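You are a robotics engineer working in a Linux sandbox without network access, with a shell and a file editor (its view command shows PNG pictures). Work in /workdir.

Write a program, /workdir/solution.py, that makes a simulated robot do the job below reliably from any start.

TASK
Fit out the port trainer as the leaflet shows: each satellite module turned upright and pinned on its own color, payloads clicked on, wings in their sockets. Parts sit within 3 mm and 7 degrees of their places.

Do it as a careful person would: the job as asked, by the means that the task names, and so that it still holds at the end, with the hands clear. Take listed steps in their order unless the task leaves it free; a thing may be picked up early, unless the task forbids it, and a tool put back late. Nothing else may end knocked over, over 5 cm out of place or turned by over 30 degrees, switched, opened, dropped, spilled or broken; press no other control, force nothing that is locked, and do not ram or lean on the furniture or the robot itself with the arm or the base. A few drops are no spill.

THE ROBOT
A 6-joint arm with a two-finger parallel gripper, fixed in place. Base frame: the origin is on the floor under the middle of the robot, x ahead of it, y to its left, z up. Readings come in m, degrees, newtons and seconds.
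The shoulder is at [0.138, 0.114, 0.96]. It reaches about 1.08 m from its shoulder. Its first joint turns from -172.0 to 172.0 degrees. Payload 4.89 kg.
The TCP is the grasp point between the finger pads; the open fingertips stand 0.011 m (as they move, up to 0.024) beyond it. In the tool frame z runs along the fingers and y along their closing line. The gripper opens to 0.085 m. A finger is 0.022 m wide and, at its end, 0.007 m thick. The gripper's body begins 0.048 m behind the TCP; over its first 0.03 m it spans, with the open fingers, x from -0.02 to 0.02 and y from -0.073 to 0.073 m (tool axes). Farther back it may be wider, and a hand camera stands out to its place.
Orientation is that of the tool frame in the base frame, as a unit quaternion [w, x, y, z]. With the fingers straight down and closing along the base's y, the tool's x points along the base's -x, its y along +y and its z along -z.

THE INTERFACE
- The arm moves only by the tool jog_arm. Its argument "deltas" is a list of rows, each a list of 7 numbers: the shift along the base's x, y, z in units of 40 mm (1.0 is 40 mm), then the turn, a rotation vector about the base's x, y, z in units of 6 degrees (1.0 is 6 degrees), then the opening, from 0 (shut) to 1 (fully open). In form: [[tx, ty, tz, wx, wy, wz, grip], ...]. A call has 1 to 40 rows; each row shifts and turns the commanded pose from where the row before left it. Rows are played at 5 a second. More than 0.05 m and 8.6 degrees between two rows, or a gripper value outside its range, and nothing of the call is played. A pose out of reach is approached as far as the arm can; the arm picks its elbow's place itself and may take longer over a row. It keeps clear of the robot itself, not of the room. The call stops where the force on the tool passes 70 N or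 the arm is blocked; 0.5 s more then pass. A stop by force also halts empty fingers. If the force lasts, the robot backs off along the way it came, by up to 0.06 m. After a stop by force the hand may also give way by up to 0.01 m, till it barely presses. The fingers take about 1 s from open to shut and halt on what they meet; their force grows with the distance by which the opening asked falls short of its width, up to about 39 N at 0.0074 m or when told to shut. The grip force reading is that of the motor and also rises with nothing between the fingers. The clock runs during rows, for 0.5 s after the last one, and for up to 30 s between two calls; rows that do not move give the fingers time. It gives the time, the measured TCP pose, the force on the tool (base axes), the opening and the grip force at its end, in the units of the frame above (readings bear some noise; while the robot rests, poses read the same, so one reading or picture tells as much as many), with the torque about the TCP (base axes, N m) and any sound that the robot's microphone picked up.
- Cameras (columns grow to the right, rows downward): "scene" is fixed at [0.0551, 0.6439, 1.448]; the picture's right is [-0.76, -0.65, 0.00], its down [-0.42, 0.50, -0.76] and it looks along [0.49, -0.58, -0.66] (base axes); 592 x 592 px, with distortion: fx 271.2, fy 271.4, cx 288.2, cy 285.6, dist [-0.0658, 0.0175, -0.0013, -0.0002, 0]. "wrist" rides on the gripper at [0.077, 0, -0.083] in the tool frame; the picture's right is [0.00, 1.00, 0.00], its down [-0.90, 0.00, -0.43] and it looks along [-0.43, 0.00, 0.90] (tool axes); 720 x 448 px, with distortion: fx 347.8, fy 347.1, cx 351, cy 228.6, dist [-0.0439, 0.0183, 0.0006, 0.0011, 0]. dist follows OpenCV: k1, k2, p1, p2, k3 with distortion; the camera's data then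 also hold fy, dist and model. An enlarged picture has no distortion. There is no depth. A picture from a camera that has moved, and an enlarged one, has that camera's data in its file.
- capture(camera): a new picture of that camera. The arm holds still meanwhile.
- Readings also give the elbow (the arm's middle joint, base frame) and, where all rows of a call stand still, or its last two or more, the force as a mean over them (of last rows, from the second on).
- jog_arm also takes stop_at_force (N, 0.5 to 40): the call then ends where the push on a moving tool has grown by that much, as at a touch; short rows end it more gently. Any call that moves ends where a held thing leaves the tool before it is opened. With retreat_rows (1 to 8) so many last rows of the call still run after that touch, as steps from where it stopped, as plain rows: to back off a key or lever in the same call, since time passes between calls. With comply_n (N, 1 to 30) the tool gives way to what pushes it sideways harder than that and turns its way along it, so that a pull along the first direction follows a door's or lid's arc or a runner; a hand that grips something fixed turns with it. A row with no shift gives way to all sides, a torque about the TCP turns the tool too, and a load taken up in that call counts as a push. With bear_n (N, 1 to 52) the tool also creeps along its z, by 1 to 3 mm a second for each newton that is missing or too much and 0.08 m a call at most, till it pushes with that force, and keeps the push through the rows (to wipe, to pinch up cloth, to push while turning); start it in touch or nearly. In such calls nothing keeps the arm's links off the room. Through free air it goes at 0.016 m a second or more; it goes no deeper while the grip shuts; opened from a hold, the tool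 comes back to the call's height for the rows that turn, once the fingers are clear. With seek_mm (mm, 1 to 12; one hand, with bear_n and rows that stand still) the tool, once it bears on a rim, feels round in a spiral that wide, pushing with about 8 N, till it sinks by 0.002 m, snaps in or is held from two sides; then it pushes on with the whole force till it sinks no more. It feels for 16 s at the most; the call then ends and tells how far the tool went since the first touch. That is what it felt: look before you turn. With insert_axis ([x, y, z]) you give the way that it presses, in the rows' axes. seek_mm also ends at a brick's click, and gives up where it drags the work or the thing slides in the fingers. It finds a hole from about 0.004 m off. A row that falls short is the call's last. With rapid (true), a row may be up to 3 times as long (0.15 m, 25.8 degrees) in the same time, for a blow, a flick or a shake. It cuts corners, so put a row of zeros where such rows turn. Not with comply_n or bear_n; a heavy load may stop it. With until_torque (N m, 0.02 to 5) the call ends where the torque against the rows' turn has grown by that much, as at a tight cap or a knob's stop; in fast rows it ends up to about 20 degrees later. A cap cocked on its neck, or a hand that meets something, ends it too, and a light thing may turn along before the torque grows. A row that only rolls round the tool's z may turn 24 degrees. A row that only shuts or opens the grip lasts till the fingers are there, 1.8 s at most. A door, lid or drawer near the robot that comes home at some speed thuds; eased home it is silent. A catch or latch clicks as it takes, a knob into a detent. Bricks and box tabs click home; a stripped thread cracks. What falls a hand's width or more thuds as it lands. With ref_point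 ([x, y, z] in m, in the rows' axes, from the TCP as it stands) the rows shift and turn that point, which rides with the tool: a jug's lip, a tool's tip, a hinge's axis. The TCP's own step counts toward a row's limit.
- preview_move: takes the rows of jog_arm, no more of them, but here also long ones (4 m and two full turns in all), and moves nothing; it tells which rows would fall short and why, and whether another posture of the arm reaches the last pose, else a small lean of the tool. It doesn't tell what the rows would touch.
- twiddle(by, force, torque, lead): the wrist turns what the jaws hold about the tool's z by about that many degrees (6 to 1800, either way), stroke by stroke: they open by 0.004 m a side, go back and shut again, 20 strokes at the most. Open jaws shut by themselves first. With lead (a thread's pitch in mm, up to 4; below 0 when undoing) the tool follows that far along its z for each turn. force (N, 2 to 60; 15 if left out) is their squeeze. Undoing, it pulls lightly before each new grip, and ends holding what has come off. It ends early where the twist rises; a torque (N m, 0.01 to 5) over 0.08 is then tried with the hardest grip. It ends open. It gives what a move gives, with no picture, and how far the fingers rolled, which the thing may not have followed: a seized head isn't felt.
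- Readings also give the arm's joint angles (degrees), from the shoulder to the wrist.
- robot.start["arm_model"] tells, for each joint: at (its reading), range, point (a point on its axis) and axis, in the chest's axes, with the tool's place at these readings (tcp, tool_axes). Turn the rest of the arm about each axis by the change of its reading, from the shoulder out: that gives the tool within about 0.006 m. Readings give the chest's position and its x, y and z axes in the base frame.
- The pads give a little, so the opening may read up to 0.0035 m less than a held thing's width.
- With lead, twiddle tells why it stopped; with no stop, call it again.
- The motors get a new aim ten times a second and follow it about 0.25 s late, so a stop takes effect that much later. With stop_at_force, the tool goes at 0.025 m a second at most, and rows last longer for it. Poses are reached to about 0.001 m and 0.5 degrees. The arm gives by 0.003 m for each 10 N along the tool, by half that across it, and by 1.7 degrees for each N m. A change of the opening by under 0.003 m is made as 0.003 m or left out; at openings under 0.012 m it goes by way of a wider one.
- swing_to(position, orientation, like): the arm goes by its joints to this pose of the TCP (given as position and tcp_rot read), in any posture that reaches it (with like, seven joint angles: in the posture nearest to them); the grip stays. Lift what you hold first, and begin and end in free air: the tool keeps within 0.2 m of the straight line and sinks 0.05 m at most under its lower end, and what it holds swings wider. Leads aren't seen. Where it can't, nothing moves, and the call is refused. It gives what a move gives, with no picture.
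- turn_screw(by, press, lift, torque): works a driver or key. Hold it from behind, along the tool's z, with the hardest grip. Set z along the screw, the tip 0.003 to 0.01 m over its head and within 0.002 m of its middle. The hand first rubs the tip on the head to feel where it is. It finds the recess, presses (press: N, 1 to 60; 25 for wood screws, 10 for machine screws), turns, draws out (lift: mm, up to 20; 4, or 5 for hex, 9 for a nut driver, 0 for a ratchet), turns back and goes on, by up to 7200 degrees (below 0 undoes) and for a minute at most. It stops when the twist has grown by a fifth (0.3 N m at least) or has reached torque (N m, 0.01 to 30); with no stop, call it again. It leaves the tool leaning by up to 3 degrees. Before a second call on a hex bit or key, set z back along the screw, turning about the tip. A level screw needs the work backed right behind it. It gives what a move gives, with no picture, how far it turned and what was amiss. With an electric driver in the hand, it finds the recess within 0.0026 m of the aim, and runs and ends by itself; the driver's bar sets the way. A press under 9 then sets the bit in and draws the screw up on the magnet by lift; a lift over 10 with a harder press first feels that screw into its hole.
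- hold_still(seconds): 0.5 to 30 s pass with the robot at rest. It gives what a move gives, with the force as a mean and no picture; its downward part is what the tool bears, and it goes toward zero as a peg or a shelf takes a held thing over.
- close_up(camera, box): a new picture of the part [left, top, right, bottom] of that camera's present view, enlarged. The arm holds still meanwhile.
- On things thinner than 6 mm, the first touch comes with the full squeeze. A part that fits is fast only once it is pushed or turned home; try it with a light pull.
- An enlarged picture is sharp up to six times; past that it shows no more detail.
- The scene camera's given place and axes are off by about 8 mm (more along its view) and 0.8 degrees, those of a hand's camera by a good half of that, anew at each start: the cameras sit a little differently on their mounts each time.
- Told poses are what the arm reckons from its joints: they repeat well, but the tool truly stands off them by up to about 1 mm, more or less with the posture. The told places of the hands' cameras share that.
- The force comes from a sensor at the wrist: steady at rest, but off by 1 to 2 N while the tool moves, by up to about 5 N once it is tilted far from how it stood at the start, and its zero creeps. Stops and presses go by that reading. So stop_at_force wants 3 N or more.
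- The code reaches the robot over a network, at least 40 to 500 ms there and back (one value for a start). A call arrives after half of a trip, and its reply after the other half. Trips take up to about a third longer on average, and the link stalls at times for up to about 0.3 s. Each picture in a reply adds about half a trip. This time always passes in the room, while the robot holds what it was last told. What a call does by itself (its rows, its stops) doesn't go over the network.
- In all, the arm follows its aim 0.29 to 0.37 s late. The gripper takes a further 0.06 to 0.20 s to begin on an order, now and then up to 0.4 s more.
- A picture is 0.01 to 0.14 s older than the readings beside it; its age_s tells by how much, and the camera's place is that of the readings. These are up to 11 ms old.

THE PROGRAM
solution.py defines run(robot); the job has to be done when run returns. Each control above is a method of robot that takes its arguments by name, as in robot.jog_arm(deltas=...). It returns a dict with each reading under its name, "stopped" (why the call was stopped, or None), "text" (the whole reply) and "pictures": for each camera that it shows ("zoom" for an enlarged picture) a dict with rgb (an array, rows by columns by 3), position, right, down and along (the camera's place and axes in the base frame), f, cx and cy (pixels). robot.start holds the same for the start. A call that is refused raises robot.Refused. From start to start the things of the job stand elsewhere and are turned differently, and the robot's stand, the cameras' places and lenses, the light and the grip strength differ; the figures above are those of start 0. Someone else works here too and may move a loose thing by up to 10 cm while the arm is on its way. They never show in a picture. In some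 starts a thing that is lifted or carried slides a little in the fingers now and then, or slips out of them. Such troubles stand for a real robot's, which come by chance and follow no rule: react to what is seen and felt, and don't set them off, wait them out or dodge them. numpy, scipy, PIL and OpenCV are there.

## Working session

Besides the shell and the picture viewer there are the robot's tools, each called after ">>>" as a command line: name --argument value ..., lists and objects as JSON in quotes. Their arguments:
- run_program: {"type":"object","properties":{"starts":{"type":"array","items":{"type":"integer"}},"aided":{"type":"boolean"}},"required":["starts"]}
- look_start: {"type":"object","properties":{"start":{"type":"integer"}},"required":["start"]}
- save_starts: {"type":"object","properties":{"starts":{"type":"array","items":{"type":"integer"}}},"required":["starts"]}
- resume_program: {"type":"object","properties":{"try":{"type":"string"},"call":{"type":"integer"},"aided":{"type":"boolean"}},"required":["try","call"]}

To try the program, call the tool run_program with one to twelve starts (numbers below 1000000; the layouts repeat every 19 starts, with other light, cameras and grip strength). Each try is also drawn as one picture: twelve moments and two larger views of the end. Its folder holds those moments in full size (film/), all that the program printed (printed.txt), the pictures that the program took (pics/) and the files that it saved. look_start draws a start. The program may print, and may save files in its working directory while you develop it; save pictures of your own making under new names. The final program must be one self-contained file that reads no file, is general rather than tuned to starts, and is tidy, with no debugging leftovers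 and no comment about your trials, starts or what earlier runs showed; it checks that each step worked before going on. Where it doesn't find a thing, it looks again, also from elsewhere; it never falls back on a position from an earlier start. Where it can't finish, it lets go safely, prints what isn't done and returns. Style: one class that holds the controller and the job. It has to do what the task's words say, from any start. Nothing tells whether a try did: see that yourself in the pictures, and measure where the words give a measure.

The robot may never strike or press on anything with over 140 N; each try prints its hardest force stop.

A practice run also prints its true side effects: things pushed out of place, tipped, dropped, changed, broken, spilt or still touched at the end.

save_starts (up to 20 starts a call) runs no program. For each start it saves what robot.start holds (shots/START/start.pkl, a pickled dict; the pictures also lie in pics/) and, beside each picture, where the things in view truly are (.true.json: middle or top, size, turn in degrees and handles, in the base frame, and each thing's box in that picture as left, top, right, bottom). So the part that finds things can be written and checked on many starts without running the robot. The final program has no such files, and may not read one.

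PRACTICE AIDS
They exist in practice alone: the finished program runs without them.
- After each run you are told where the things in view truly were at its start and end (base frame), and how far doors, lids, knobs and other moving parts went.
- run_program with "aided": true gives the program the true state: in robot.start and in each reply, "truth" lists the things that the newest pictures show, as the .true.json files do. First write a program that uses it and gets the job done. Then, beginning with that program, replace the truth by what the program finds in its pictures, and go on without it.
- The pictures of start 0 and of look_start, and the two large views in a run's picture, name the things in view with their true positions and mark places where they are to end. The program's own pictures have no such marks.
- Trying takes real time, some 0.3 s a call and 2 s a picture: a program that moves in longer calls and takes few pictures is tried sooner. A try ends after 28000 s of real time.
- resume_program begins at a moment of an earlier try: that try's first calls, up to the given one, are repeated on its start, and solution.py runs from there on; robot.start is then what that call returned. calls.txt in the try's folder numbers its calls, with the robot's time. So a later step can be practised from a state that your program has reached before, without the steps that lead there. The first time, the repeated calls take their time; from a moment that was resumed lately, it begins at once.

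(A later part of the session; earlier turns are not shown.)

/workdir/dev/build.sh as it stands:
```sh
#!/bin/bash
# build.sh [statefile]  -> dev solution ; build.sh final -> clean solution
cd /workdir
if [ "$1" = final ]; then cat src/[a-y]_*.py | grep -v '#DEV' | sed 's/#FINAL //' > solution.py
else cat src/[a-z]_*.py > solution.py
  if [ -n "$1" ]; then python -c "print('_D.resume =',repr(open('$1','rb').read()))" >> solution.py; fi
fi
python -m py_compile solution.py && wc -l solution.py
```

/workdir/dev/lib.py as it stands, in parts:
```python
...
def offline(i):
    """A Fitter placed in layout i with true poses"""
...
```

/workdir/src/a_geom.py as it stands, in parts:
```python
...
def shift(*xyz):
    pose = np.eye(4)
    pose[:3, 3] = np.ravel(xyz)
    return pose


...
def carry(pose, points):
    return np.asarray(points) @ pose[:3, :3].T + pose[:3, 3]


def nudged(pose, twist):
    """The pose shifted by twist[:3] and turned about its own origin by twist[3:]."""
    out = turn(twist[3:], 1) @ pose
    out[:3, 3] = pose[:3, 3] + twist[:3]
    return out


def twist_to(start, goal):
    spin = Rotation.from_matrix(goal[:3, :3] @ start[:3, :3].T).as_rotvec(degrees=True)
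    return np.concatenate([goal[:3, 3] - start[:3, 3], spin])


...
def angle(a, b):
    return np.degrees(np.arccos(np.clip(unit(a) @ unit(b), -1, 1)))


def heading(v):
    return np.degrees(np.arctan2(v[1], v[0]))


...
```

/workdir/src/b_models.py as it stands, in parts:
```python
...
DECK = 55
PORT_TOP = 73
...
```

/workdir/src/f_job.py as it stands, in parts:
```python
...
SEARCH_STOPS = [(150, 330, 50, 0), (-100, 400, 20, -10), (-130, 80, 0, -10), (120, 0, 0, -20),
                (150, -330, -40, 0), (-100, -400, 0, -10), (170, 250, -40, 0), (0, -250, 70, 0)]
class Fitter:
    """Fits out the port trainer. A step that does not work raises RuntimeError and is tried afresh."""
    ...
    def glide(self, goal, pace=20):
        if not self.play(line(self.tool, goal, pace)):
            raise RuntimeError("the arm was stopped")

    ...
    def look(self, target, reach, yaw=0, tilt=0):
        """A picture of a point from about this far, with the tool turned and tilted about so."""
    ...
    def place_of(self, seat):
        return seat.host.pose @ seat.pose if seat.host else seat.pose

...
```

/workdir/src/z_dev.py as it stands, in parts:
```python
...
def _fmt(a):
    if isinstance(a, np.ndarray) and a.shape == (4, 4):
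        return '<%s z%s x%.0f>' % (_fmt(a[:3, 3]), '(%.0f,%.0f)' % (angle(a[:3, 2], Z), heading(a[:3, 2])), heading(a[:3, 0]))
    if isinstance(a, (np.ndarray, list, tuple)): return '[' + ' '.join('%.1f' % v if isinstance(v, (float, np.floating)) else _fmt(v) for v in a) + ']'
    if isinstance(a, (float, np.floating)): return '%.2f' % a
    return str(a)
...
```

```bash
cd /workdir && python dev/odd.py 015 | cut -c1-150; grep "blue module" runs/015*/log.txt | cut -c1-110
```

```text
== 015_start25 ['288', '958s']
   26 load again 0.52 1.5 -0.6 6.2 0.6 -1.3 0
   41 NOTE flip blue module 0.52 0.62
   41 check blue module 0.62 1.3 7.8 179.9
   47 study blue module .1 <694 -740 757 z(90,86)> .4 <645 -262 838 z(0,-0)> .4 <645 -262 838 z(1,1)> .3 <861 -626 785 z(67,171)>
   47 NOTE flip blue module 0.41 0.52
   56 load again 0.26 -0.5 -0.8 0.9 -0.1 0.1 -0.1
   73 load again 0.67 -0.1 -0.1 0 0 0 0
   141 pick telescope 0.49 0 -0.4 0.2 0 0 0.7 <528.9 -423.7 740.6 z(0,112) x8>
   188 load again 0.40 -0.4 0.1 0.7 0 0.1 0
   258 load again 0.67 0.2 -0.3 12.5 -0.1 0.1 -0.2
   288 check telescope 0.46 0.3 0.2 0.2
41 378s NOTE flip blue module 0.52 0.62
41 378s check blue module 0.62 [1.3 7.8 179.9]
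47 395s study blue module [[0.1 <[694.0 -740.3 757.6] z(90,86) x162>] [0.4 <[645.8 -262.6 838.4] z(0,-0) x90>]
47 395s NOTE flip blue module 0.41 0.52
47 395s plan blue module 6.90 lean -135 34.50 0 [-28.3 55.5 51.7 65.8 110.0 -20.9] [-6.9 43.2 119.4 193.6 124.
50 431s pick blue module 0.55 [0.7 0.4 0.7 0.1 -0.0 -0.0] <[646.6 -262.2 839.0] z(180,-146) x90>
56 445s load blue module 0.26 [-0.4 -0.8 0.8 -0.0 0.2 -0.1] 34.00
60 455s plan blue module 2.23 lean -30 34.50 16 [-31.5 58.1 63.9 65.3 65.6 15.2] [-44.6 26.3 118.1 166.7 69.5 
62 461s pick blue module 0.89 [-0.1 -0.2 -0.5 -0.1 0.1 0.1] <[657.0 -83.9 765.1] z(90,-60) x-150>
69 479s load blue module 0.62 [-0.2 -0.5 -0.1 0.0 -0.3 0.2] 34.00
73 486s load blue module 0.67 [-0.1 -0.1 0.0 -0.0 0.0 0.0] 34.00
79 499s check blue module 0.56 [0.6 0.1 0.1]
88 519s check blue module 0.59 [0.6 -0.1 0.6]
288 958s check blue module 0.59 [0.4 -0.1 0.5]
```

```bash
cd /workdir && export OMP_NUM_THREADS=1 OPENBLAS_NUM_THREADS=1 && cp -r src bak/src_ok3 && cat > dev/t_look.py <<'E'
exec(open('/workdir/dev/lib.py').read())
rng=np.random.default_rng(1)
def play(s,poses,**k):
    steps=np.array([twist_to(a,b) for a,b in zip([s.tool]+poses,poses)]); assert norm(steps[:,:3],axis=1).max()<50 and norm(steps[:,3:],axis=1).max()<8.6
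    s.tool=nudged(poses[-1],rng.normal(0,[.6,.6,.6,.2,.2,.2])); return True
Fitter.play=play; Fitter.capture=lambda s,a=None:None
for i in map(int,sys.argv[1:]):
    f=offline(i); tp=f.trainer.pose; bad=[]; t=time.time(); dev=[]
    def L(tag,*a):
        try: f.look(*a)
        except RuntimeError as e: bad.append(tag+_fmt((a[0]-tp[:3,3]).round()))
    deck=carry(tp,DECK*Z); f.glide(shift(0,0,max(f.bench+330-f.tool[2,3],0))@f.tool)
    L('t',deck,400);L('c',deck,260,0,25)
    for y,t_ in((-80,15),(0,-15),(80,15)): L('c',deck,270,y,t_)
    for y in(450,250,-230,-400): L('o',carry(tp,(30,y,0)),430); dev.append('%.0f/%.0f'%(angle(f.tool[:3,2],-Z),heading(-f.tool[:3,0])))
    for q in f.parts: q.pose=f.place_of(q.seat); q.fitted=True
    for y,t_ in((-80,25),(0,-15),(80,25),(0,25)): L('i',carry(tp,PORT_TOP*Z),330,y,t_)
    for x,y,a,b in SEARCH_STOPS: L('s',carry(tp,(x,y,0)),420,a,b)
    for k in range(6):
        p=carry(tp,(rng.uniform(-220,260),rng.uniform(-550,600),15))
        for y,t_ in((-55,5),(0,-20),(55,5)): L('y',p,320,y,t_)
    print(i,*dev,*bad,flush=True)
E
(timeout 570 python dev/t_look.py 0 1 2 3 4 5 6 7 8 9 > /tmp/a.txt 2>&1 & timeout 570 python dev/t_look.py 10 11 12 13 14 15 16 17 18 > /tmp/b.txt 2>&1; wait); cat /tmp/a.txt /tmp/b.txt | cut -c1-220; dev/build.sh
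```

```text
0 0/-0 0/-0 0/-0 0/-0
1 10/0 0/0 0/-0 0/0
2 0/0 0/0 0/0 0/0
3 10/-0 0/-0 0/-0 0/0
4 0/-0 0/0 0/0 0/0
5 0/0 0/-0 0/0 0/-0
6 0/0 0/0 0/-0 10/-0
7 10/-0 0/0 0/0 0/0
8 10/0 0/-0 0/-0 0/0 y[257.0 517.0 15.0]
9 0/-0 0/0 0/-0 0/0
10 0/-0 0/-0 0/-0 0/-0
11 10/0 0/0 0/-0 0/0
12 10/0 0/0 0/0 0/0
13 10/-0 0/-0 0/-0 0/0
14 10/-0 0/0 0/0 0/0
15 10/0 0/-0 0/0 0/-0
16 10/0 0/0 0/-0 0/-0
17 0/-0 0/0 0/0 0/0
18 0/0 0/-0 0/-0 0/0
1693 solution.py
```

>>> run_program --starts '[22,26,27,29,30,32,34,35,36,44,63,40]' --aided true

```text
start 22: the program ran to its end; ended at 792 s after 303 calls; force stops 0; side effects: none; picture: runs/016_start22/film.png
truly, at the start (base frame, m): blue satellite module middle [0.574, 0.589, 0.757], turned -70.0 degrees; lock pin middle [0.56, -0.066, 0.761], turned -90.0 degrees; purple satellite module middle [0.708, 0.469, 0.757], turned 111.0 degrees; lock pin middle [0.56, -0.102, 0.761], turned -90.0 degrees; gold satellite module middle [0.602, 0.426, 0.757], turned -81.0 degrees; lock pin middle [0.56, -0.138, 0.761], turned -90.0 degrees; green satellite module middle [0.723, 0.608, 0.757], turned 71.0 degrees; lock pin middle [0.56, -0.174, 0.761], turned -90.0 degrees; solar wing middle [0.75, -0.068, 0.81], turned -90.0 degrees; solar wing middle [0.75, -0.152, 0.81], turned -90.0 degrees; dish antenna middle [0.563, 0.326, 0.762], turned -98.0 degrees; model thruster middle [0.885, -0.228, 0.761], turned 104.0 degrees; model telescope middle [0.564, 0.009, 0.768], turned 109.0 degrees; leaflet middle [0.938, 0.122, 0.873], turned -101.0 degrees
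truly, at the end (base frame, m): blue satellite module middle [0.695, 0.288, 0.834], turned 0.0 degrees; lock pin middle [0.695, 0.103, 0.805], turned 0.0 degrees; purple satellite module middle [0.619, 0.243, 0.834], turned 60.0 degrees; lock pin middle [0.695, 0.297, 0.805], turned -180.0 degrees; gold satellite module middle [0.619, 0.156, 0.834], turned 120.0 degrees; lock pin middle [0.611, 0.151, 0.805], turned -60.0 degrees; green satellite module middle [0.695, 0.112, 0.834], turned 0.0 degrees; lock pin middle [0.611, 0.248, 0.805], turned -120.0 degrees; solar wing middle [0.769, 0.243, 0.861], turned -60.0 degrees; solar wing middle [0.769, 0.158, 0.861], turned -120.0 degrees; dish antenna middle [0.695, 0.288, 0.885], turned -100.0 degrees; model thruster middle [0.619, 0.156, 0.884], turned 132.0 degrees; model telescope middle [0.695, 0.112, 0.891], turned 124.0 degrees; leaflet middle [0.938, 0.122, 0.873], turned -101.0 degrees
truly, parts that move: second window handle turns from 0 (shut) to 90 (open) degrees: 0 at the start, 0 to 0 on the way, 0 at the end
All parts are fitted.

start 26: the program ran to its end; ended at 919 s after 356 calls; force stops 0; side effects: none; picture: runs/016_start26/film.png
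truly, at the start (base frame, m): blue satellite module middle [0.649, 0.553, 0.757], turned -84.0 degrees; lock pin middle [0.66, -0.116, 0.761], turned -90.0 degrees; purple satellite module middle [0.908, 0.414, 0.757], turned 86.0 degrees; lock pin middle [0.66, -0.152, 0.761], turned -90.0 degrees; gold satellite module middle [0.721, 0.46, 0.757], turned -95.0 degrees; lock pin middle [0.66, -0.188, 0.761], turned -90.0 degrees; green satellite module middle [0.876, 0.577, 0.757], turned 112.0 degrees; lock pin middle [0.66, -0.224, 0.761], turned -90.0 degrees; solar wing middle [0.85, -0.118, 0.81], turned -90.0 degrees; solar wing middle [0.85, -0.202, 0.81], turned -90.0 degrees; dish antenna middle [0.839, -0.286, 0.762], turned 103.0 degrees; model thruster middle [0.996, -0.127, 0.761], turned -89.0 degrees; model telescope middle [0.584, -0.215, 0.768], turned 59.0 degrees
truly, at the end (base frame, m): blue satellite module middle [0.795, 0.238, 0.834], turned 0.0 degrees; lock pin middle [0.795, 0.053, 0.805], turned 0.0 degrees; purple satellite module middle [0.719, 0.194, 0.834], turned 60.0 degrees; lock pin middle [0.795, 0.247, 0.805], turned 180.0 degrees; gold satellite module middle [0.719, 0.106, 0.834], turned 120.0 degrees; lock pin middle [0.711, 0.101, 0.805], turned -60.0 degrees; green satellite module middle [0.795, 0.062, 0.834], turned 0.0 degrees; lock pin middle [0.711, 0.198, 0.805], turned -120.0 degrees; solar wing middle [0.868, 0.193, 0.861], turned -60.0 degrees; solar wing middle [0.868, 0.108, 0.861], turned -120.0 degrees; dish antenna middle [0.796, 0.238, 0.885], turned 161.0 degrees; model thruster middle [0.719, 0.106, 0.884], turned -69.0 degrees; model telescope middle [0.795, 0.062, 0.891], turned 84.0 degrees
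truly, parts that move: second window handle turns from 0 (shut) to 90 (open) degrees: 0 at the start, 0 to 0 on the way, 0 at the end
All parts are fitted.

start 27: the program ran to its end; ended at 730 s after 313 calls; force stops 0; side effects: none; picture: runs/016_start27/film.png
truly, at the start (base frame, m): blue satellite module middle [0.667, 0.633, 0.757], turned -55.0 degrees; lock pin middle [0.66, -0.066, 0.761], turned -90.0 degrees; purple satellite module middle [0.838, 0.458, 0.757], turned 63.0 degrees; lock pin middle [0.66, -0.102, 0.761], turned -90.0 degrees; gold satellite module middle [0.666, 0.455, 0.757], turned -100.0 degrees; lock pin middle [0.66, -0.138, 0.761], turned -90.0 degrees; green satellite module middle [0.787, 0.58, 0.757], turned 117.0 degrees; lock pin middle [0.66, -0.174, 0.761], turned -90.0 degrees; solar wing middle [0.85, -0.068, 0.81], turned -90.0 degrees; solar wing middle [0.85, -0.152, 0.81], turned -90.0 degrees; dish antenna middle [0.642, 0.044, 0.762], turned 13.0 degrees; model thruster middle [0.784, 0.014, 0.761], turned 145.0 degrees; model telescope middle [0.718, -0.272, 0.768], turned -164.0 degrees; second window handle middle [0.506, -0.529, 1.027], turned to 0.0 degrees (shut 0.0, open 90.0)
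truly, at the end (base frame, m): blue satellite module middle [0.795, 0.288, 0.834], turned -180.0 degrees; lock pin middle [0.795, 0.103, 0.805], turned 0.0 degrees; purple satellite module middle [0.719, 0.244, 0.834], turned 60.0 degrees; lock pin middle [0.795, 0.297, 0.805], turned 180.0 degrees; gold satellite module middle [0.719, 0.156, 0.834], turned 120.0 degrees; lock pin middle [0.711, 0.152, 0.805], turned -60.0 degrees; green satellite module middle [0.795, 0.112, 0.834], turned 0.0 degrees; lock pin middle [0.711, 0.248, 0.805], turned -120.0 degrees; solar wing middle [0.868, 0.243, 0.861], turned -60.0 degrees; solar wing middle [0.869, 0.158, 0.861], turned -120.0 degrees; dish antenna middle [0.795, 0.288, 0.885], turned 33.0 degrees; model thruster middle [0.719, 0.156, 0.884], turned -174.0 degrees; model telescope middle [0.795, 0.112, 0.891], turned -133.0 degrees
truly, parts that move: second window handle turns from 0 (shut) to 90 (open) degrees: 0 at the start, 0 to 0 on the way, 0 at the end
All parts are fitted.

start 29: the program ran to its end; ended at 926 s after 363 calls; force stops 0; side effects: none; picture: runs/016_start29/film.png
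truly, at the start (base frame, m): blue satellite module middle [0.624, 0.471, 0.757], turned -59.0 degrees; lock pin middle [0.61, -0.216, 0.761], turned -90.0 degrees; purple satellite module middle [0.685, 0.224, 0.757], turned 96.0 degrees; lock pin middle [0.61, -0.252, 0.761], turned -90.0 degrees; gold satellite module middle [0.621, 0.36, 0.757], turned -100.0 degrees; lock pin middle [0.61, -0.288, 0.761], turned -90.0 degrees; green satellite module middle [0.859, 0.312, 0.757], turned 108.0 degrees; lock pin middle [0.61, -0.324, 0.761], turned -90.0 degrees; solar wing middle [0.8, -0.218, 0.81], turned -90.0 degrees; solar wing middle [0.8, -0.302, 0.81], turned -90.0 degrees; dish antenna middle [0.596, -0.063, 0.762], turned 131.0 degrees; model thruster middle [0.689, -0.289, 0.761], turned -29.0 degrees; model telescope middle [0.698, -0.144, 0.768], turned 153.0 degrees
truly, at the end (base frame, m): blue satellite module middle [0.745, 0.138, 0.834], turned 180.0 degrees; lock pin middle [0.745, -0.047, 0.805], turned 0.0 degrees; purple satellite module middle [0.669, 0.094, 0.834], turned 60.0 degrees; lock pin middle [0.745, 0.147, 0.805], turned -180.0 degrees; gold satellite module middle [0.669, 0.007, 0.834], turned 120.0 degrees; lock pin middle [0.661, 0.002, 0.805], turned -60.0 degrees; green satellite module middle [0.745, -0.038, 0.834], turned 0.0 degrees; lock pin middle [0.661, 0.098, 0.805], turned -120.0 degrees; solar wing middle [0.819, 0.092, 0.861], turned -60.0 degrees; solar wing middle [0.819, 0.007, 0.861], turned -120.0 degrees; dish antenna middle [0.745, 0.138, 0.885], turned 130.0 degrees; model thruster middle [0.669, 0.007, 0.884], turned -6.0 degrees; model telescope middle [0.745, -0.038, 0.891], turned 164.0 degrees
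All parts are fitted.

start 30: the program ran to its end; ended at 747 s after 314 calls; force stops 0; side effects: none; picture: runs/016_start30/film.png
truly, at the start (base frame, m): blue satellite module middle [0.714, 0.519, 0.757], turned -48.0 degrees; lock pin middle [0.71, -0.116, 0.761], turned -90.0 degrees; purple satellite module middle [0.887, 0.37, 0.757], turned 113.0 degrees; lock pin middle [0.71, -0.152, 0.761], turned -90.0 degrees; gold satellite module middle [0.73, 0.343, 0.757], turned -94.0 degrees; lock pin middle [0.71, -0.188, 0.761], turned -90.0 degrees; green satellite module middle [0.915, 0.58, 0.757], turned 65.0 degrees; lock pin middle [0.71, -0.224, 0.761], turned -90.0 degrees; solar wing middle [0.9, -0.118, 0.81], turned -90.0 degrees; solar wing middle [0.9, -0.202, 0.81], turned -90.0 degrees; dish antenna middle [0.887, -0.03, 0.762], turned -20.0 degrees; model thruster middle [0.82, -0.318, 0.761], turned -168.0 degrees; model telescope middle [0.665, 0.084, 0.768], turned -70.0 degrees
truly, at the end (base frame, m): blue satellite module middle [0.845, 0.238, 0.834], turned 180.0 degrees; lock pin middle [0.845, 0.053, 0.805], turned 0.0 degrees; purple satellite module middle [0.769, 0.194, 0.834], turned 60.0 degrees; lock pin middle [0.845, 0.247, 0.805], turned 180.0 degrees; gold satellite module middle [0.769, 0.106, 0.834], turned 120.0 degrees; lock pin middle [0.761, 0.101, 0.805], turned -60.0 degrees; green satellite module middle [0.845, 0.062, 0.834], turned 0.0 degrees; lock pin middle [0.761, 0.199, 0.805], turned -120.0 degrees; solar wing middle [0.918, 0.192, 0.861], turned -60.0 degrees; solar wing middle [0.919, 0.108, 0.861], turned -120.0 degrees; dish antenna middle [0.845, 0.238, 0.885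], turned -80.0 degrees; model thruster middle [0.769, 0.106, 0.884], turned -136.0 degrees; model telescope middle [0.845, 0.062, 0.891], turned -78.0 degrees
truly, parts that move: second window handle turns from 0 (shut) to 90 (open) degrees: 0 at the start, 0 to 0 on the way, 0 at the end
All parts are fitted.

start 32: the program ran to its end; ended at 807 s after 319 calls; force stops 0; side effects: none; picture: runs/016_start32/film.png
truly, at the start (base frame, m): blue satellite module middle [0.631, 0.588, 0.757], turned -75.0 degrees; lock pin middle [0.61, -0.066, 0.761], turned -90.0 degrees; purple satellite module middle [0.828, 0.489, 0.757], turned 75.0 degrees; lock pin middle [0.61, -0.102, 0.761], turned -90.0 degrees; gold satellite module middle [0.692, 0.413, 0.757], turned -140.0 degrees; lock pin middle [0.61, -0.138, 0.761], turned -90.0 degrees; green satellite module middle [0.849, 0.615, 0.757], turned 123.0 degrees; lock pin middle [0.61, -0.174, 0.761], turned -90.0 degrees; solar wing middle [0.8, -0.068, 0.81], turned -90.0 degrees; solar wing middle [0.8, -0.152, 0.81], turned -90.0 degrees; dish antenna middle [0.727, -0.208, 0.762], turned -127.0 degrees; model thruster middle [0.644, 0.095, 0.761], turned 146.0 degrees; model telescope middle [0.873, -0.063, 0.768], turned -169.0 degrees
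truly, at the end (base frame, m): blue satellite module middle [0.745, 0.288, 0.834], turned 0.0 degrees; lock pin middle [0.745, 0.103, 0.805], turned 0.0 degrees; purple satellite module middle [0.669, 0.244, 0.834], turned 60.0 degrees; lock pin middle [0.746, 0.297, 0.805], turned 180.0 degrees; gold satellite module middle [0.669, 0.156, 0.834], turned 119.0 degrees; lock pin middle [0.661, 0.151, 0.805], turned -60.0 degrees; green satellite module middle [0.745, 0.112, 0.834], turned 0.0 degrees; lock pin middle [0.661, 0.248, 0.805], turned -120.0 degrees; solar wing middle [0.819, 0.242, 0.861], turned -60.0 degrees; solar wing middle [0.818, 0.158, 0.861], turned -120.0 degrees; dish antenna middle [0.745, 0.288, 0.885], turned -91.0 degrees; model thruster middle [0.669, 0.156, 0.884], turned 111.0 degrees; model telescope middle [0.745, 0.112, 0.891], turned -127.0 degrees
All parts are fitted.

start 34: the program ran to its end; ended at 1379 s after 562 calls; force stops 0; side effects: none; picture: runs/016_start34/film.png
truly, at the start (base frame, m): blue satellite module middle [0.594, 0.631, 0.757], turned -66.0 degrees; lock pin middle [0.61, -0.016, 0.761], turned -90.0 degrees; purple satellite module middle [0.792, 0.458, 0.757], turned 60.0 degrees; lock pin middle [0.61, -0.052, 0.761], turned -90.0 degrees; gold satellite module middle [0.648, 0.405, 0.757], turned -87.0 degrees; lock pin middle [0.61, -0.088, 0.761], turned -90.0 degrees; green satellite module middle [0.703, 0.564, 0.757], turned 129.0 degrees; lock pin middle [0.61, -0.124, 0.761], turned -90.0 degrees; solar wing middle [0.8, -0.018, 0.81], turned -90.0 degrees; solar wing middle [0.8, -0.102, 0.81], turned -90.0 degrees; dish antenna middle [0.756, 0.068, 0.762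], turned -5.0 degrees; model thruster middle [0.638, -0.261, 0.761], turned -57.0 degrees; model telescope middle [0.718, -0.065, 0.768], turned 84.0 degrees
truly, at the end (base frame, m): blue satellite module middle [0.745, 0.338, 0.834], turned -180.0 degrees; lock pin middle [0.745, 0.153, 0.805], turned 179.0 degrees; purple satellite module middle [0.669, 0.294, 0.834], turned 60.0 degrees; lock pin middle [0.745, 0.347, 0.805], turned 179.0 degrees; gold satellite module middle [0.669, 0.206, 0.834], turned 120.0 degrees; lock pin middle [0.661, 0.201, 0.805], turned -61.0 degrees; green satellite module middle [0.745, 0.162, 0.834], turned 180.0 degrees; lock pin middle [0.661, 0.299, 0.805], turned -120.0 degrees; solar wing middle [0.819, 0.292, 0.861], turned -60.0 degrees; solar wing middle [0.819, 0.208, 0.861], turned -120.0 degrees; dish antenna middle [0.745, 0.338, 0.885], turned 56.0 degrees; model thruster middle [0.669, 0.206, 0.884], turned -24.0 degrees; model telescope middle [0.745, 0.162, 0.891], turned 106.0 degrees; leaflet middle [1.002, 0.198, 0.873], turned -104.0 degrees
truly, parts that move: second window handle turns from 0 (shut) to 90 (open) degrees: 0 at the start, 0 to 0 on the way, 0 at the end
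All parts are fitted.

start 35: the program ran to its end; ended at 809 s after 303 calls; force stops 0; side effects: none; picture: runs/016_start35/film.png
truly, at the start (base frame, m): blue satellite module middle [0.574, 0.651, 0.757], turned -80.0 degrees; lock pin middle [0.61, -0.016, 0.761], turned -90.0 degrees; purple satellite module middle [0.782, 0.421, 0.757], turned 93.0 degrees; lock pin middle [0.61, -0.052, 0.761], turned -90.0 degrees; gold satellite module middle [0.609, 0.446, 0.757], turned -99.0 degrees; lock pin middle [0.61, -0.088, 0.761], turned -90.0 degrees; green satellite module middle [0.839, 0.613, 0.757], turned 86.0 degrees; lock pin middle [0.61, -0.124, 0.761], turned -90.0 degrees; solar wing middle [0.8, -0.018, 0.81], turned -90.0 degrees; solar wing middle [0.8, -0.102, 0.81], turned -90.0 degrees; dish antenna middle [0.697, -0.22, 0.762], turned -26.0 degrees; model thruster middle [0.9, 0.176, 0.761], turned 131.0 degrees; model telescope middle [0.828, -0.163, 0.768], turned -156.0 degrees
truly, at the end (base frame, m): blue satellite module middle [0.745, 0.338, 0.834], turned -180.0 degrees; lock pin middle [0.746, 0.153, 0.805], turned 0.0 degrees; purple satellite module middle [0.669, 0.294, 0.834], turned 60.0 degrees; lock pin middle [0.745, 0.347, 0.805], turned -180.0 degrees; gold satellite module middle [0.669, 0.205, 0.834], turned 120.0 degrees; lock pin middle [0.661, 0.201, 0.805], turned -60.0 degrees; green satellite module middle [0.745, 0.162, 0.834], turned -180.0 degrees; lock pin middle [0.661, 0.298, 0.805], turned -120.0 degrees; solar wing middle [0.818, 0.292, 0.861], turned -60.0 degrees; solar wing middle [0.818, 0.207, 0.861], turned -120.0 degrees; dish antenna middle [0.745, 0.338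, 0.885], turned 23.0 degrees; model thruster middle [0.669, 0.205, 0.884], turned 136.0 degrees; model telescope middle [0.745, 0.162, 0.891], turned -139.0 degrees
truly, parts that move: second window handle turns from 0 (shut) to 90 (open) degrees: 0 at the start, 0 to 0 on the way, 0 at the end
All parts are fitted.

start 36: the program ran to its end; ended at 837 s after 321 calls; force stops 0; side effects: none; picture: runs/016_start36/film.png
truly, at the start (base frame, m): blue satellite module middle [0.627, 0.546, 0.757], turned -72.0 degrees; lock pin middle [0.61, -0.116, 0.761], turned -90.0 degrees; purple satellite module middle [0.727, 0.413, 0.757], turned 89.0 degrees; lock pin middle [0.61, -0.152, 0.761], turned -90.0 degrees; gold satellite module middle [0.623, 0.336, 0.757], turned -105.0 degrees; lock pin middle [0.61, -0.188, 0.761], turned -90.0 degrees; green satellite module middle [0.76, 0.489, 0.757], turned 76.0 degrees; lock pin middle [0.61, -0.224, 0.761], turned -90.0 degrees; solar wing middle [0.8, -0.118, 0.81], turned -90.0 degrees; solar wing middle [0.8, -0.202, 0.81], turned -90.0 degrees; dish antenna middle [0.579, 0.039, 0.762], turned 107.0 degrees; model thruster middle [0.874, -0.153, 0.761], turned 62.0 degrees; model telescope middle [0.893, -0.076, 0.768], turned -21.0 degrees
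truly, at the end (base frame, m): blue satellite module middle [0.745, 0.238, 0.834], turned 0.0 degrees; lock pin middle [0.745, 0.053, 0.805], turned -1.0 degrees; purple satellite module middle [0.669, 0.194, 0.834], turned 60.0 degrees; lock pin middle [0.745, 0.247, 0.805], turned -180.0 degrees; gold satellite module middle [0.668, 0.106, 0.834], turned 120.0 degrees; lock pin middle [0.661, 0.102, 0.805], turned -60.0 degrees; green satellite module middle [0.745, 0.062, 0.834], turned 0.0 degrees; lock pin middle [0.661, 0.199, 0.805], turned -120.0 degrees; solar wing middle [0.819, 0.193, 0.861], turned -60.0 degrees; solar wing middle [0.819, 0.107, 0.861], turned -120.0 degrees; dish antenna middle [0.745, 0.238, 0.885], turned 126.0 degrees; model thruster middle [0.668, 0.106, 0.884], turned -161.0 degrees; model telescope middle [0.745, 0.062, 0.891], turned -21.0 degrees
All parts are fitted.

start 44: the program ran to its end; ended at 883 s after 328 calls; force stops 0; side effects: none; picture: runs/016_start44/film.png
truly, at the start (base frame, m): blue satellite module middle [0.496, 0.039, 0.757], turned -104.0 degrees; lock pin middle [0.51, -0.616, 0.761], turned -90.0 degrees; purple satellite module middle [0.681, -0.149, 0.757], turned 103.0 degrees; lock pin middle [0.51, -0.652, 0.761], turned -90.0 degrees; gold satellite module middle [0.533, -0.11, 0.757], turned -148.0 degrees; lock pin middle [0.51, -0.688, 0.761], turned -90.0 degrees; green satellite module middle [0.633, 0.065, 0.757], turned 116.0 degrees; lock pin middle [0.51, -0.724, 0.761], turned -90.0 degrees; solar wing middle [0.7, -0.618, 0.81], turned -90.0 degrees; solar wing middle [0.7, -0.702, 0.81], turned -90.0 degrees; dish antenna middle [0.856, -0.646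, 0.762], turned -40.0 degrees; model thruster middle [0.754, -0.497, 0.761], turned -115.0 degrees; model telescope middle [0.529, -0.423, 0.768], turned 139.0 degrees
truly, at the end (base frame, m): blue satellite module middle [0.645, -0.262, 0.834], turned 0.0 degrees; lock pin middle [0.645, -0.447, 0.805], turned 0.0 degrees; purple satellite module middle [0.569, -0.306, 0.834], turned 60.0 degrees; lock pin middle [0.645, -0.253, 0.805], turned 180.0 degrees; gold satellite module middle [0.569, -0.394, 0.834], turned 120.0 degrees; lock pin middle [0.561, -0.399, 0.805], turned -60.0 degrees; green satellite module middle [0.645, -0.438, 0.834], turned 0.0 degrees; lock pin middle [0.561, -0.302, 0.805], turned -120.0 degrees; solar wing middle [0.719, -0.308, 0.861], turned -60.0 degrees; solar wing middle [0.718, -0.393, 0.861], turned -120.0 degrees; dish antenna middle [0.645, -0.262, 0.885], turned -47.0 degrees; model thruster middle [0.569, -0.394, 0.884], turned -115.0 degrees; model telescope middle [0.645, -0.438, 0.891], turned 64.0 degrees; leaflet middle [0.916, -0.308, 0.873], turned -91.0 degrees
truly, parts that move: second window handle turns from 0 (shut) to 90 (open) degrees: 0 at the start, 0 to 0 on the way, 0 at the end
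All parts are fitted.

start 63: the program ran to its end; ended at 782 s after 312 calls; force stops 0; side effects: none; picture: runs/016_start63/film.png
truly, at the start (base frame, m): blue satellite module middle [0.496, 0.039, 0.757], turned -104.0 degrees; lock pin middle [0.51, -0.616, 0.761], turned -90.0 degrees; purple satellite module middle [0.681, -0.149, 0.757], turned 103.0 degrees; lock pin middle [0.51, -0.652, 0.761], turned -90.0 degrees; gold satellite module middle [0.533, -0.11, 0.757], turned -148.0 degrees; lock pin middle [0.51, -0.688, 0.761], turned -90.0 degrees; green satellite module middle [0.633, 0.065, 0.757], turned 116.0 degrees; lock pin middle [0.51, -0.724, 0.761], turned -90.0 degrees; solar wing middle [0.7, -0.618, 0.81], turned -90.0 degrees; solar wing middle [0.7, -0.702, 0.81], turned -90.0 degrees; dish antenna middle [0.856, -0.646, 0.762], turned -40.0 degrees; model thruster middle [0.754, -0.497, 0.761], turned -115.0 degrees; model telescope middle [0.529, -0.423, 0.768], turned 139.0 degrees
truly, at the end (base frame, m): blue satellite module middle [0.645, -0.262, 0.834], turned 0.0 degrees; lock pin middle [0.645, -0.447, 0.805], turned 0.0 degrees; purple satellite module middle [0.569, -0.306, 0.834], turned 60.0 degrees; lock pin middle [0.645, -0.253, 0.805], turned 180.0 degrees; gold satellite module middle [0.569, -0.393, 0.834], turned 120.0 degrees; lock pin middle [0.561, -0.398, 0.805], turned -60.0 degrees; green satellite module middle [0.645, -0.438, 0.834], turned 0.0 degrees; lock pin middle [0.561, -0.302, 0.805], turned -120.0 degrees; solar wing middle [0.719, -0.307, 0.861], turned -60.0 degrees; solar wing middle [0.718, -0.392, 0.861], turned -120.0 degrees; dish antenna middle [0.645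, -0.262, 0.885], turned -41.0 degrees; model thruster middle [0.569, -0.393, 0.884], turned -112.0 degrees; model telescope middle [0.645, -0.438, 0.891], turned 62.0 degrees; leaflet middle [0.918, -0.305, 0.873], turned -92.0 degrees
truly, parts that move: second window handle turns from 0 (shut) to 90 (open) degrees: 0 at the start, 0 to 0 on the way, 0 at the end
All parts are fitted.

start 40: the program ran to its end; ended at 970 s after 373 calls; force stops 0; side effects: none; picture: runs/016_start40/film.png
truly, at the start (base frame, m): blue satellite module middle [0.606, 0.409, 0.757], turned -86.0 degrees; lock pin middle [0.61, -0.216, 0.761], turned -90.0 degrees; purple satellite module middle [0.723, 0.273, 0.757], turned 74.0 degrees; lock pin middle [0.61, -0.252, 0.761], turned -90.0 degrees; gold satellite module middle [0.578, 0.255, 0.757], turned -119.0 degrees; lock pin middle [0.61, -0.288, 0.761], turned -90.0 degrees; green satellite module middle [0.803, 0.378, 0.757], turned 112.0 degrees; lock pin middle [0.61, -0.324, 0.761], turned -90.0 degrees; solar wing middle [0.8, -0.218, 0.81], turned -90.0 degrees; solar wing middle [0.8, -0.302, 0.81], turned -90.0 degrees; dish antenna middle [0.671, -0.464, 0.762], turned 146.0 degrees; model thruster middle [0.893, -0.094, 0.761], turned -38.0 degrees; model telescope middle [0.837, -0.141, 0.768], turned 94.0 degrees
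truly, at the end (base frame, m): blue satellite module middle [0.745, 0.138, 0.834], turned 180.0 degrees; lock pin middle [0.745, -0.047, 0.805], turned 0.0 degrees; purple satellite module middle [0.669, 0.093, 0.834], turned 60.0 degrees; lock pin middle [0.744, 0.147, 0.805], turned 180.0 degrees; gold satellite module middle [0.669, 0.007, 0.834], turned 120.0 degrees; lock pin middle [0.661, 0.002, 0.805], turned -60.0 degrees; green satellite module middle [0.745, -0.038, 0.834], turned 0.0 degrees; lock pin middle [0.661, 0.098, 0.805], turned -120.0 degrees; solar wing middle [0.819, 0.093, 0.861], turned -60.0 degrees; solar wing middle [0.819, 0.008, 0.861], turned -120.0 degrees; dish antenna middle [0.745, 0.138, 0.885], turned -179.0 degrees; model thruster middle [0.669, 0.007, 0.884], turned 172.0 degrees; model telescope middle [0.745, -0.038, 0.891], turned 89.0 degrees
truly, parts that move: second window handle turns from 0 (shut) to 90 (open) degrees: 0 at the start, 0 to 0 on the way, 0 at the end
All parts are fitted.
```

```bash
cd /workdir; python dev/odd.py 016 | cut -c1-125 | awk '/^==/{n=0} n++<14'
```

```text
== 016_start22 ['302', '783s']
   67 review dish 0.00 1.22
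   67 not clear
   75 study dish .9 <517 240 739 z(0,114)> .0 <694 288 863 z(0,-137)> .9 <518 240 739 z(0,123)>
== 016_start26 ['355', '910s']
   19 spot telescope 0.19 <585.1 -215.3 740.6 z(0,-25) x0>
   41 study telescope .7 <584 -215 741 z(0,44)> .0 <902 587 757 z(90,22)> .7 <584 -215 741 z(0,47)>
   56 pick green module 0.54 -1.6 1.5 -0.4 0 0 0 <623.7 335.1 757.7 z(90,90) x-70>
   77 TROUBLE the blue module slipped out of the fingers
   86 study blue module .9 <650 543 757 z(90,-175)> .0 <795 237 838 z(0,0)> .9 <650 543 757 z(90,-175)>
   355 check telescope 0.48 0.5 0.1 0.1
== 016_start27 ['312', '722s']
== 016_start29 ['362', '917s']
   54 TROUBLE the blue module slipped out of the fingers
   62 study blue module .9 <616 440 755 z(90,-154)> .0 <745 137 837 z(0,0)> .9 <616 440 755 z(90,-154)>
   99 load again 0.59 -18.9 0.1 10.8 -1.1 -0.2 0.6
   121 pick purple module 0.46 0.2 1.1 -0.1 -0.1 0 -0.1 <605.9 294.8 756.6 z(90,90) x-91>
   267 TROUBLE the fingers missed the thruster
   275 study thruster .8 <739 -245 739 z(0,9)> .0 <669 5 862 z(0,0)> .8 <739 -245 739 z(0,5)>
   329 TROUBLE the right wing slipped out of the fingers
   337 study right wing .8 <811 -130 739 z(0,150)> .0 <817 7 795 z(0,-25)> .8 <811 -130 739 z(0,140)>
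== 016_start30 ['313', '739s']
   19 plan green module 10.41 lean -45 74 0 19.5 84.4 24.4 143.9 59.7 144.1 13.0 46.8 118.5 209.6 99.2 9.3
== 016_start32 ['318', '798s']
   27 TROUBLE the fingers missed the green module
   35 study green module .9 <781 552 756 z(90,28)> .0 <745 111 837 z(0,0)> .9 <781 552 756 z(90,28)>
== 016_start34 ['561', '1370s']
   149 pushed 0.6 9.1 -0.3 -0.3 0.2 0
   152 check green pin 0.04 0.1 -0.5 0
   159 study green pin .9 <736 97 748 z(90,60)> .1 <745 132 805 z(90,-90)> .9 <736 97 749 z(90,60)>
   200 load again 0.76 0.1 0 0 0 -1.3 -0.1
   204 load again 0.77 -0.1 0 0 0 2.3 -0.2
   216 pushed 0 7.2 0.4 -0.2 0.2 -0.1
   219 check green pin 0.04 0 -0.7 0
   226 study green pin .9 <749 57 748 z(90,93)> .0 <745 126 805 z(90,-90)> .9 <749 57 749 z(90,93)>
   266 pick blue pin 0.77 0.5 5.1 -0.6 -0.1 -0.2 0.7 <707.4 -184.6 749.8 z(81,151) x-29>
   276 load again 0.70 -0.3 -0.4 0.3 0 -5.6 -0.2
   317 load again 0.71 -0.1 0.1 0.2 0 1.4 0.1
   328 pushed 6.5 3.4 0.1 -0.2 0.3 -0.4
   331 check gold pin 0.04 0.1 -0.6 0
== 016_start35 ['302', '800s']
   77 plan purple module 9.84 lean -90 74 0 21.0 60.1 54.7 115.1 90 108.2 30.5 42.7 89.7 132.4 90 0.5
   231 check telescope 0.47 0.3 0.9 0.1
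== 016_start36 ['320', '828s']
   55 TROUBLE the blue module slipped out of the fingers
   64 study blue module .9 <623 542 756 z(90,-162)> .0 <745 237 838 z(0,0)> .9 <623 542 756 z(89,-162)>
   106 load again 0.41 0.5 -0.8 6.8 0.1 -1.2 0.1
   136 pick green pin 0.79 -0.6 3.7 -0.3 -0.1 -0.1 -0.9 <555.4 -376.0 749.9 z(81,149) x-31>
   145 load again 0.74 -0.6 0.1 0.4 -0.1 -7.0 0
   252 pick thruster 0.53 -2.1 -1.6 -0.3 -0.2 -0.1 5.1 <872.2 -154.8 739.7 z(0,82) x-3>
   320 check telescope 0.48 0.6 0.2 0.1
== 016_start40 ['372', '962s']
   39 TROUBLE the green module slipped out of the fingers
   47 study green module .9 <598 507 765 z(90,26)> .0 <744 -38 838 z(0,0)> .9 <598 507 765 z(90,26)>
   57 host 0.84 1.6 0.5 -0.7 0 0 0
   63 check green module 0.38 1.0 -0.4 0.3
   71 TROUBLE the blue module slipped out of the fingers
   79 study blue module .9 <596 411 757 z(90,-147)> .0 <744 137 838 z(0,22)> .9 <596 411 757 z(90,-147)>
   270 TROUBLE the thruster slipped out of the fingers
   278 study thruster .7 <915 -162 752 z(83,155)> .0 <668 5 870 z(0,-111)> .7 <915 -162 751 z(82,155)>
   310 pick dish 0.00 0.2 -0.2 0 0 0 -0.5 <671.2 -464.3 740.6 z(0,108) x-0>
   310 not clear
   317 study dish .9 <705 -397 740 z(0,132)> .0 <744 137 863 z(0,0)> .9 <705 -398 740 z(1,141)>
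   372 check telescope 0.49 0.5 -0.3 0.1
== 016_start44 ['327', '874s']
   19 spot telescope 0.46 <528.9 -424.0 740.3 z(0,4) x0>
   25 study telescope .5 <529 -424 740 z(0,108)> .0 <659 77 757 z(90,26)> .5 <529 -424 740 z(0,61)> .5 <529 -424 740 z(0,41)>
   110 review telescope 0.39 0.75
   160 pick telescope 0.00 -0.7 0.5 0 0 0 0.1 <528.5 -423.8 740.5 z(0,112) x-6>
   160 not clear
   167 study telescope .5 <529 -424 740 z(0,98)> .0 <645 -439 862 z(0,162)> .5 <529 -424 740 z(0,95)> .5 <529 -424 740 z(0,85
   170 pick telescope 0.00 -0.5 0.6 0 0 0 0.6 <528.5 -423.6 740.7 z(0,98) x1>
   170 not clear
   177 study telescope .5 <529 -424 740 z(0,118)> .0 <644 -438 862 z(0,101)> .5 <529 -424 740 z(0,136)> .5 <529 -424 740 z(0,
== 016_start63 ['311', '773s']
   19 spot telescope 0.53 <529.1 -424.2 741.0 z(0,16) x-2>
   64 pick gold module 0.00 0.2 -2.7 0.1 0 0 0 <531.9 -110 757.1 z(90,121) x-60>
   64 not clear
   71 study gold module .9 <477 -48 757 z(90,119)> .0 <569 -395 838 z(0,0)> .9 <477 -48 757 z(90,119)>
   287 check left wing 0.74 1.5 -0.6 0.1
```

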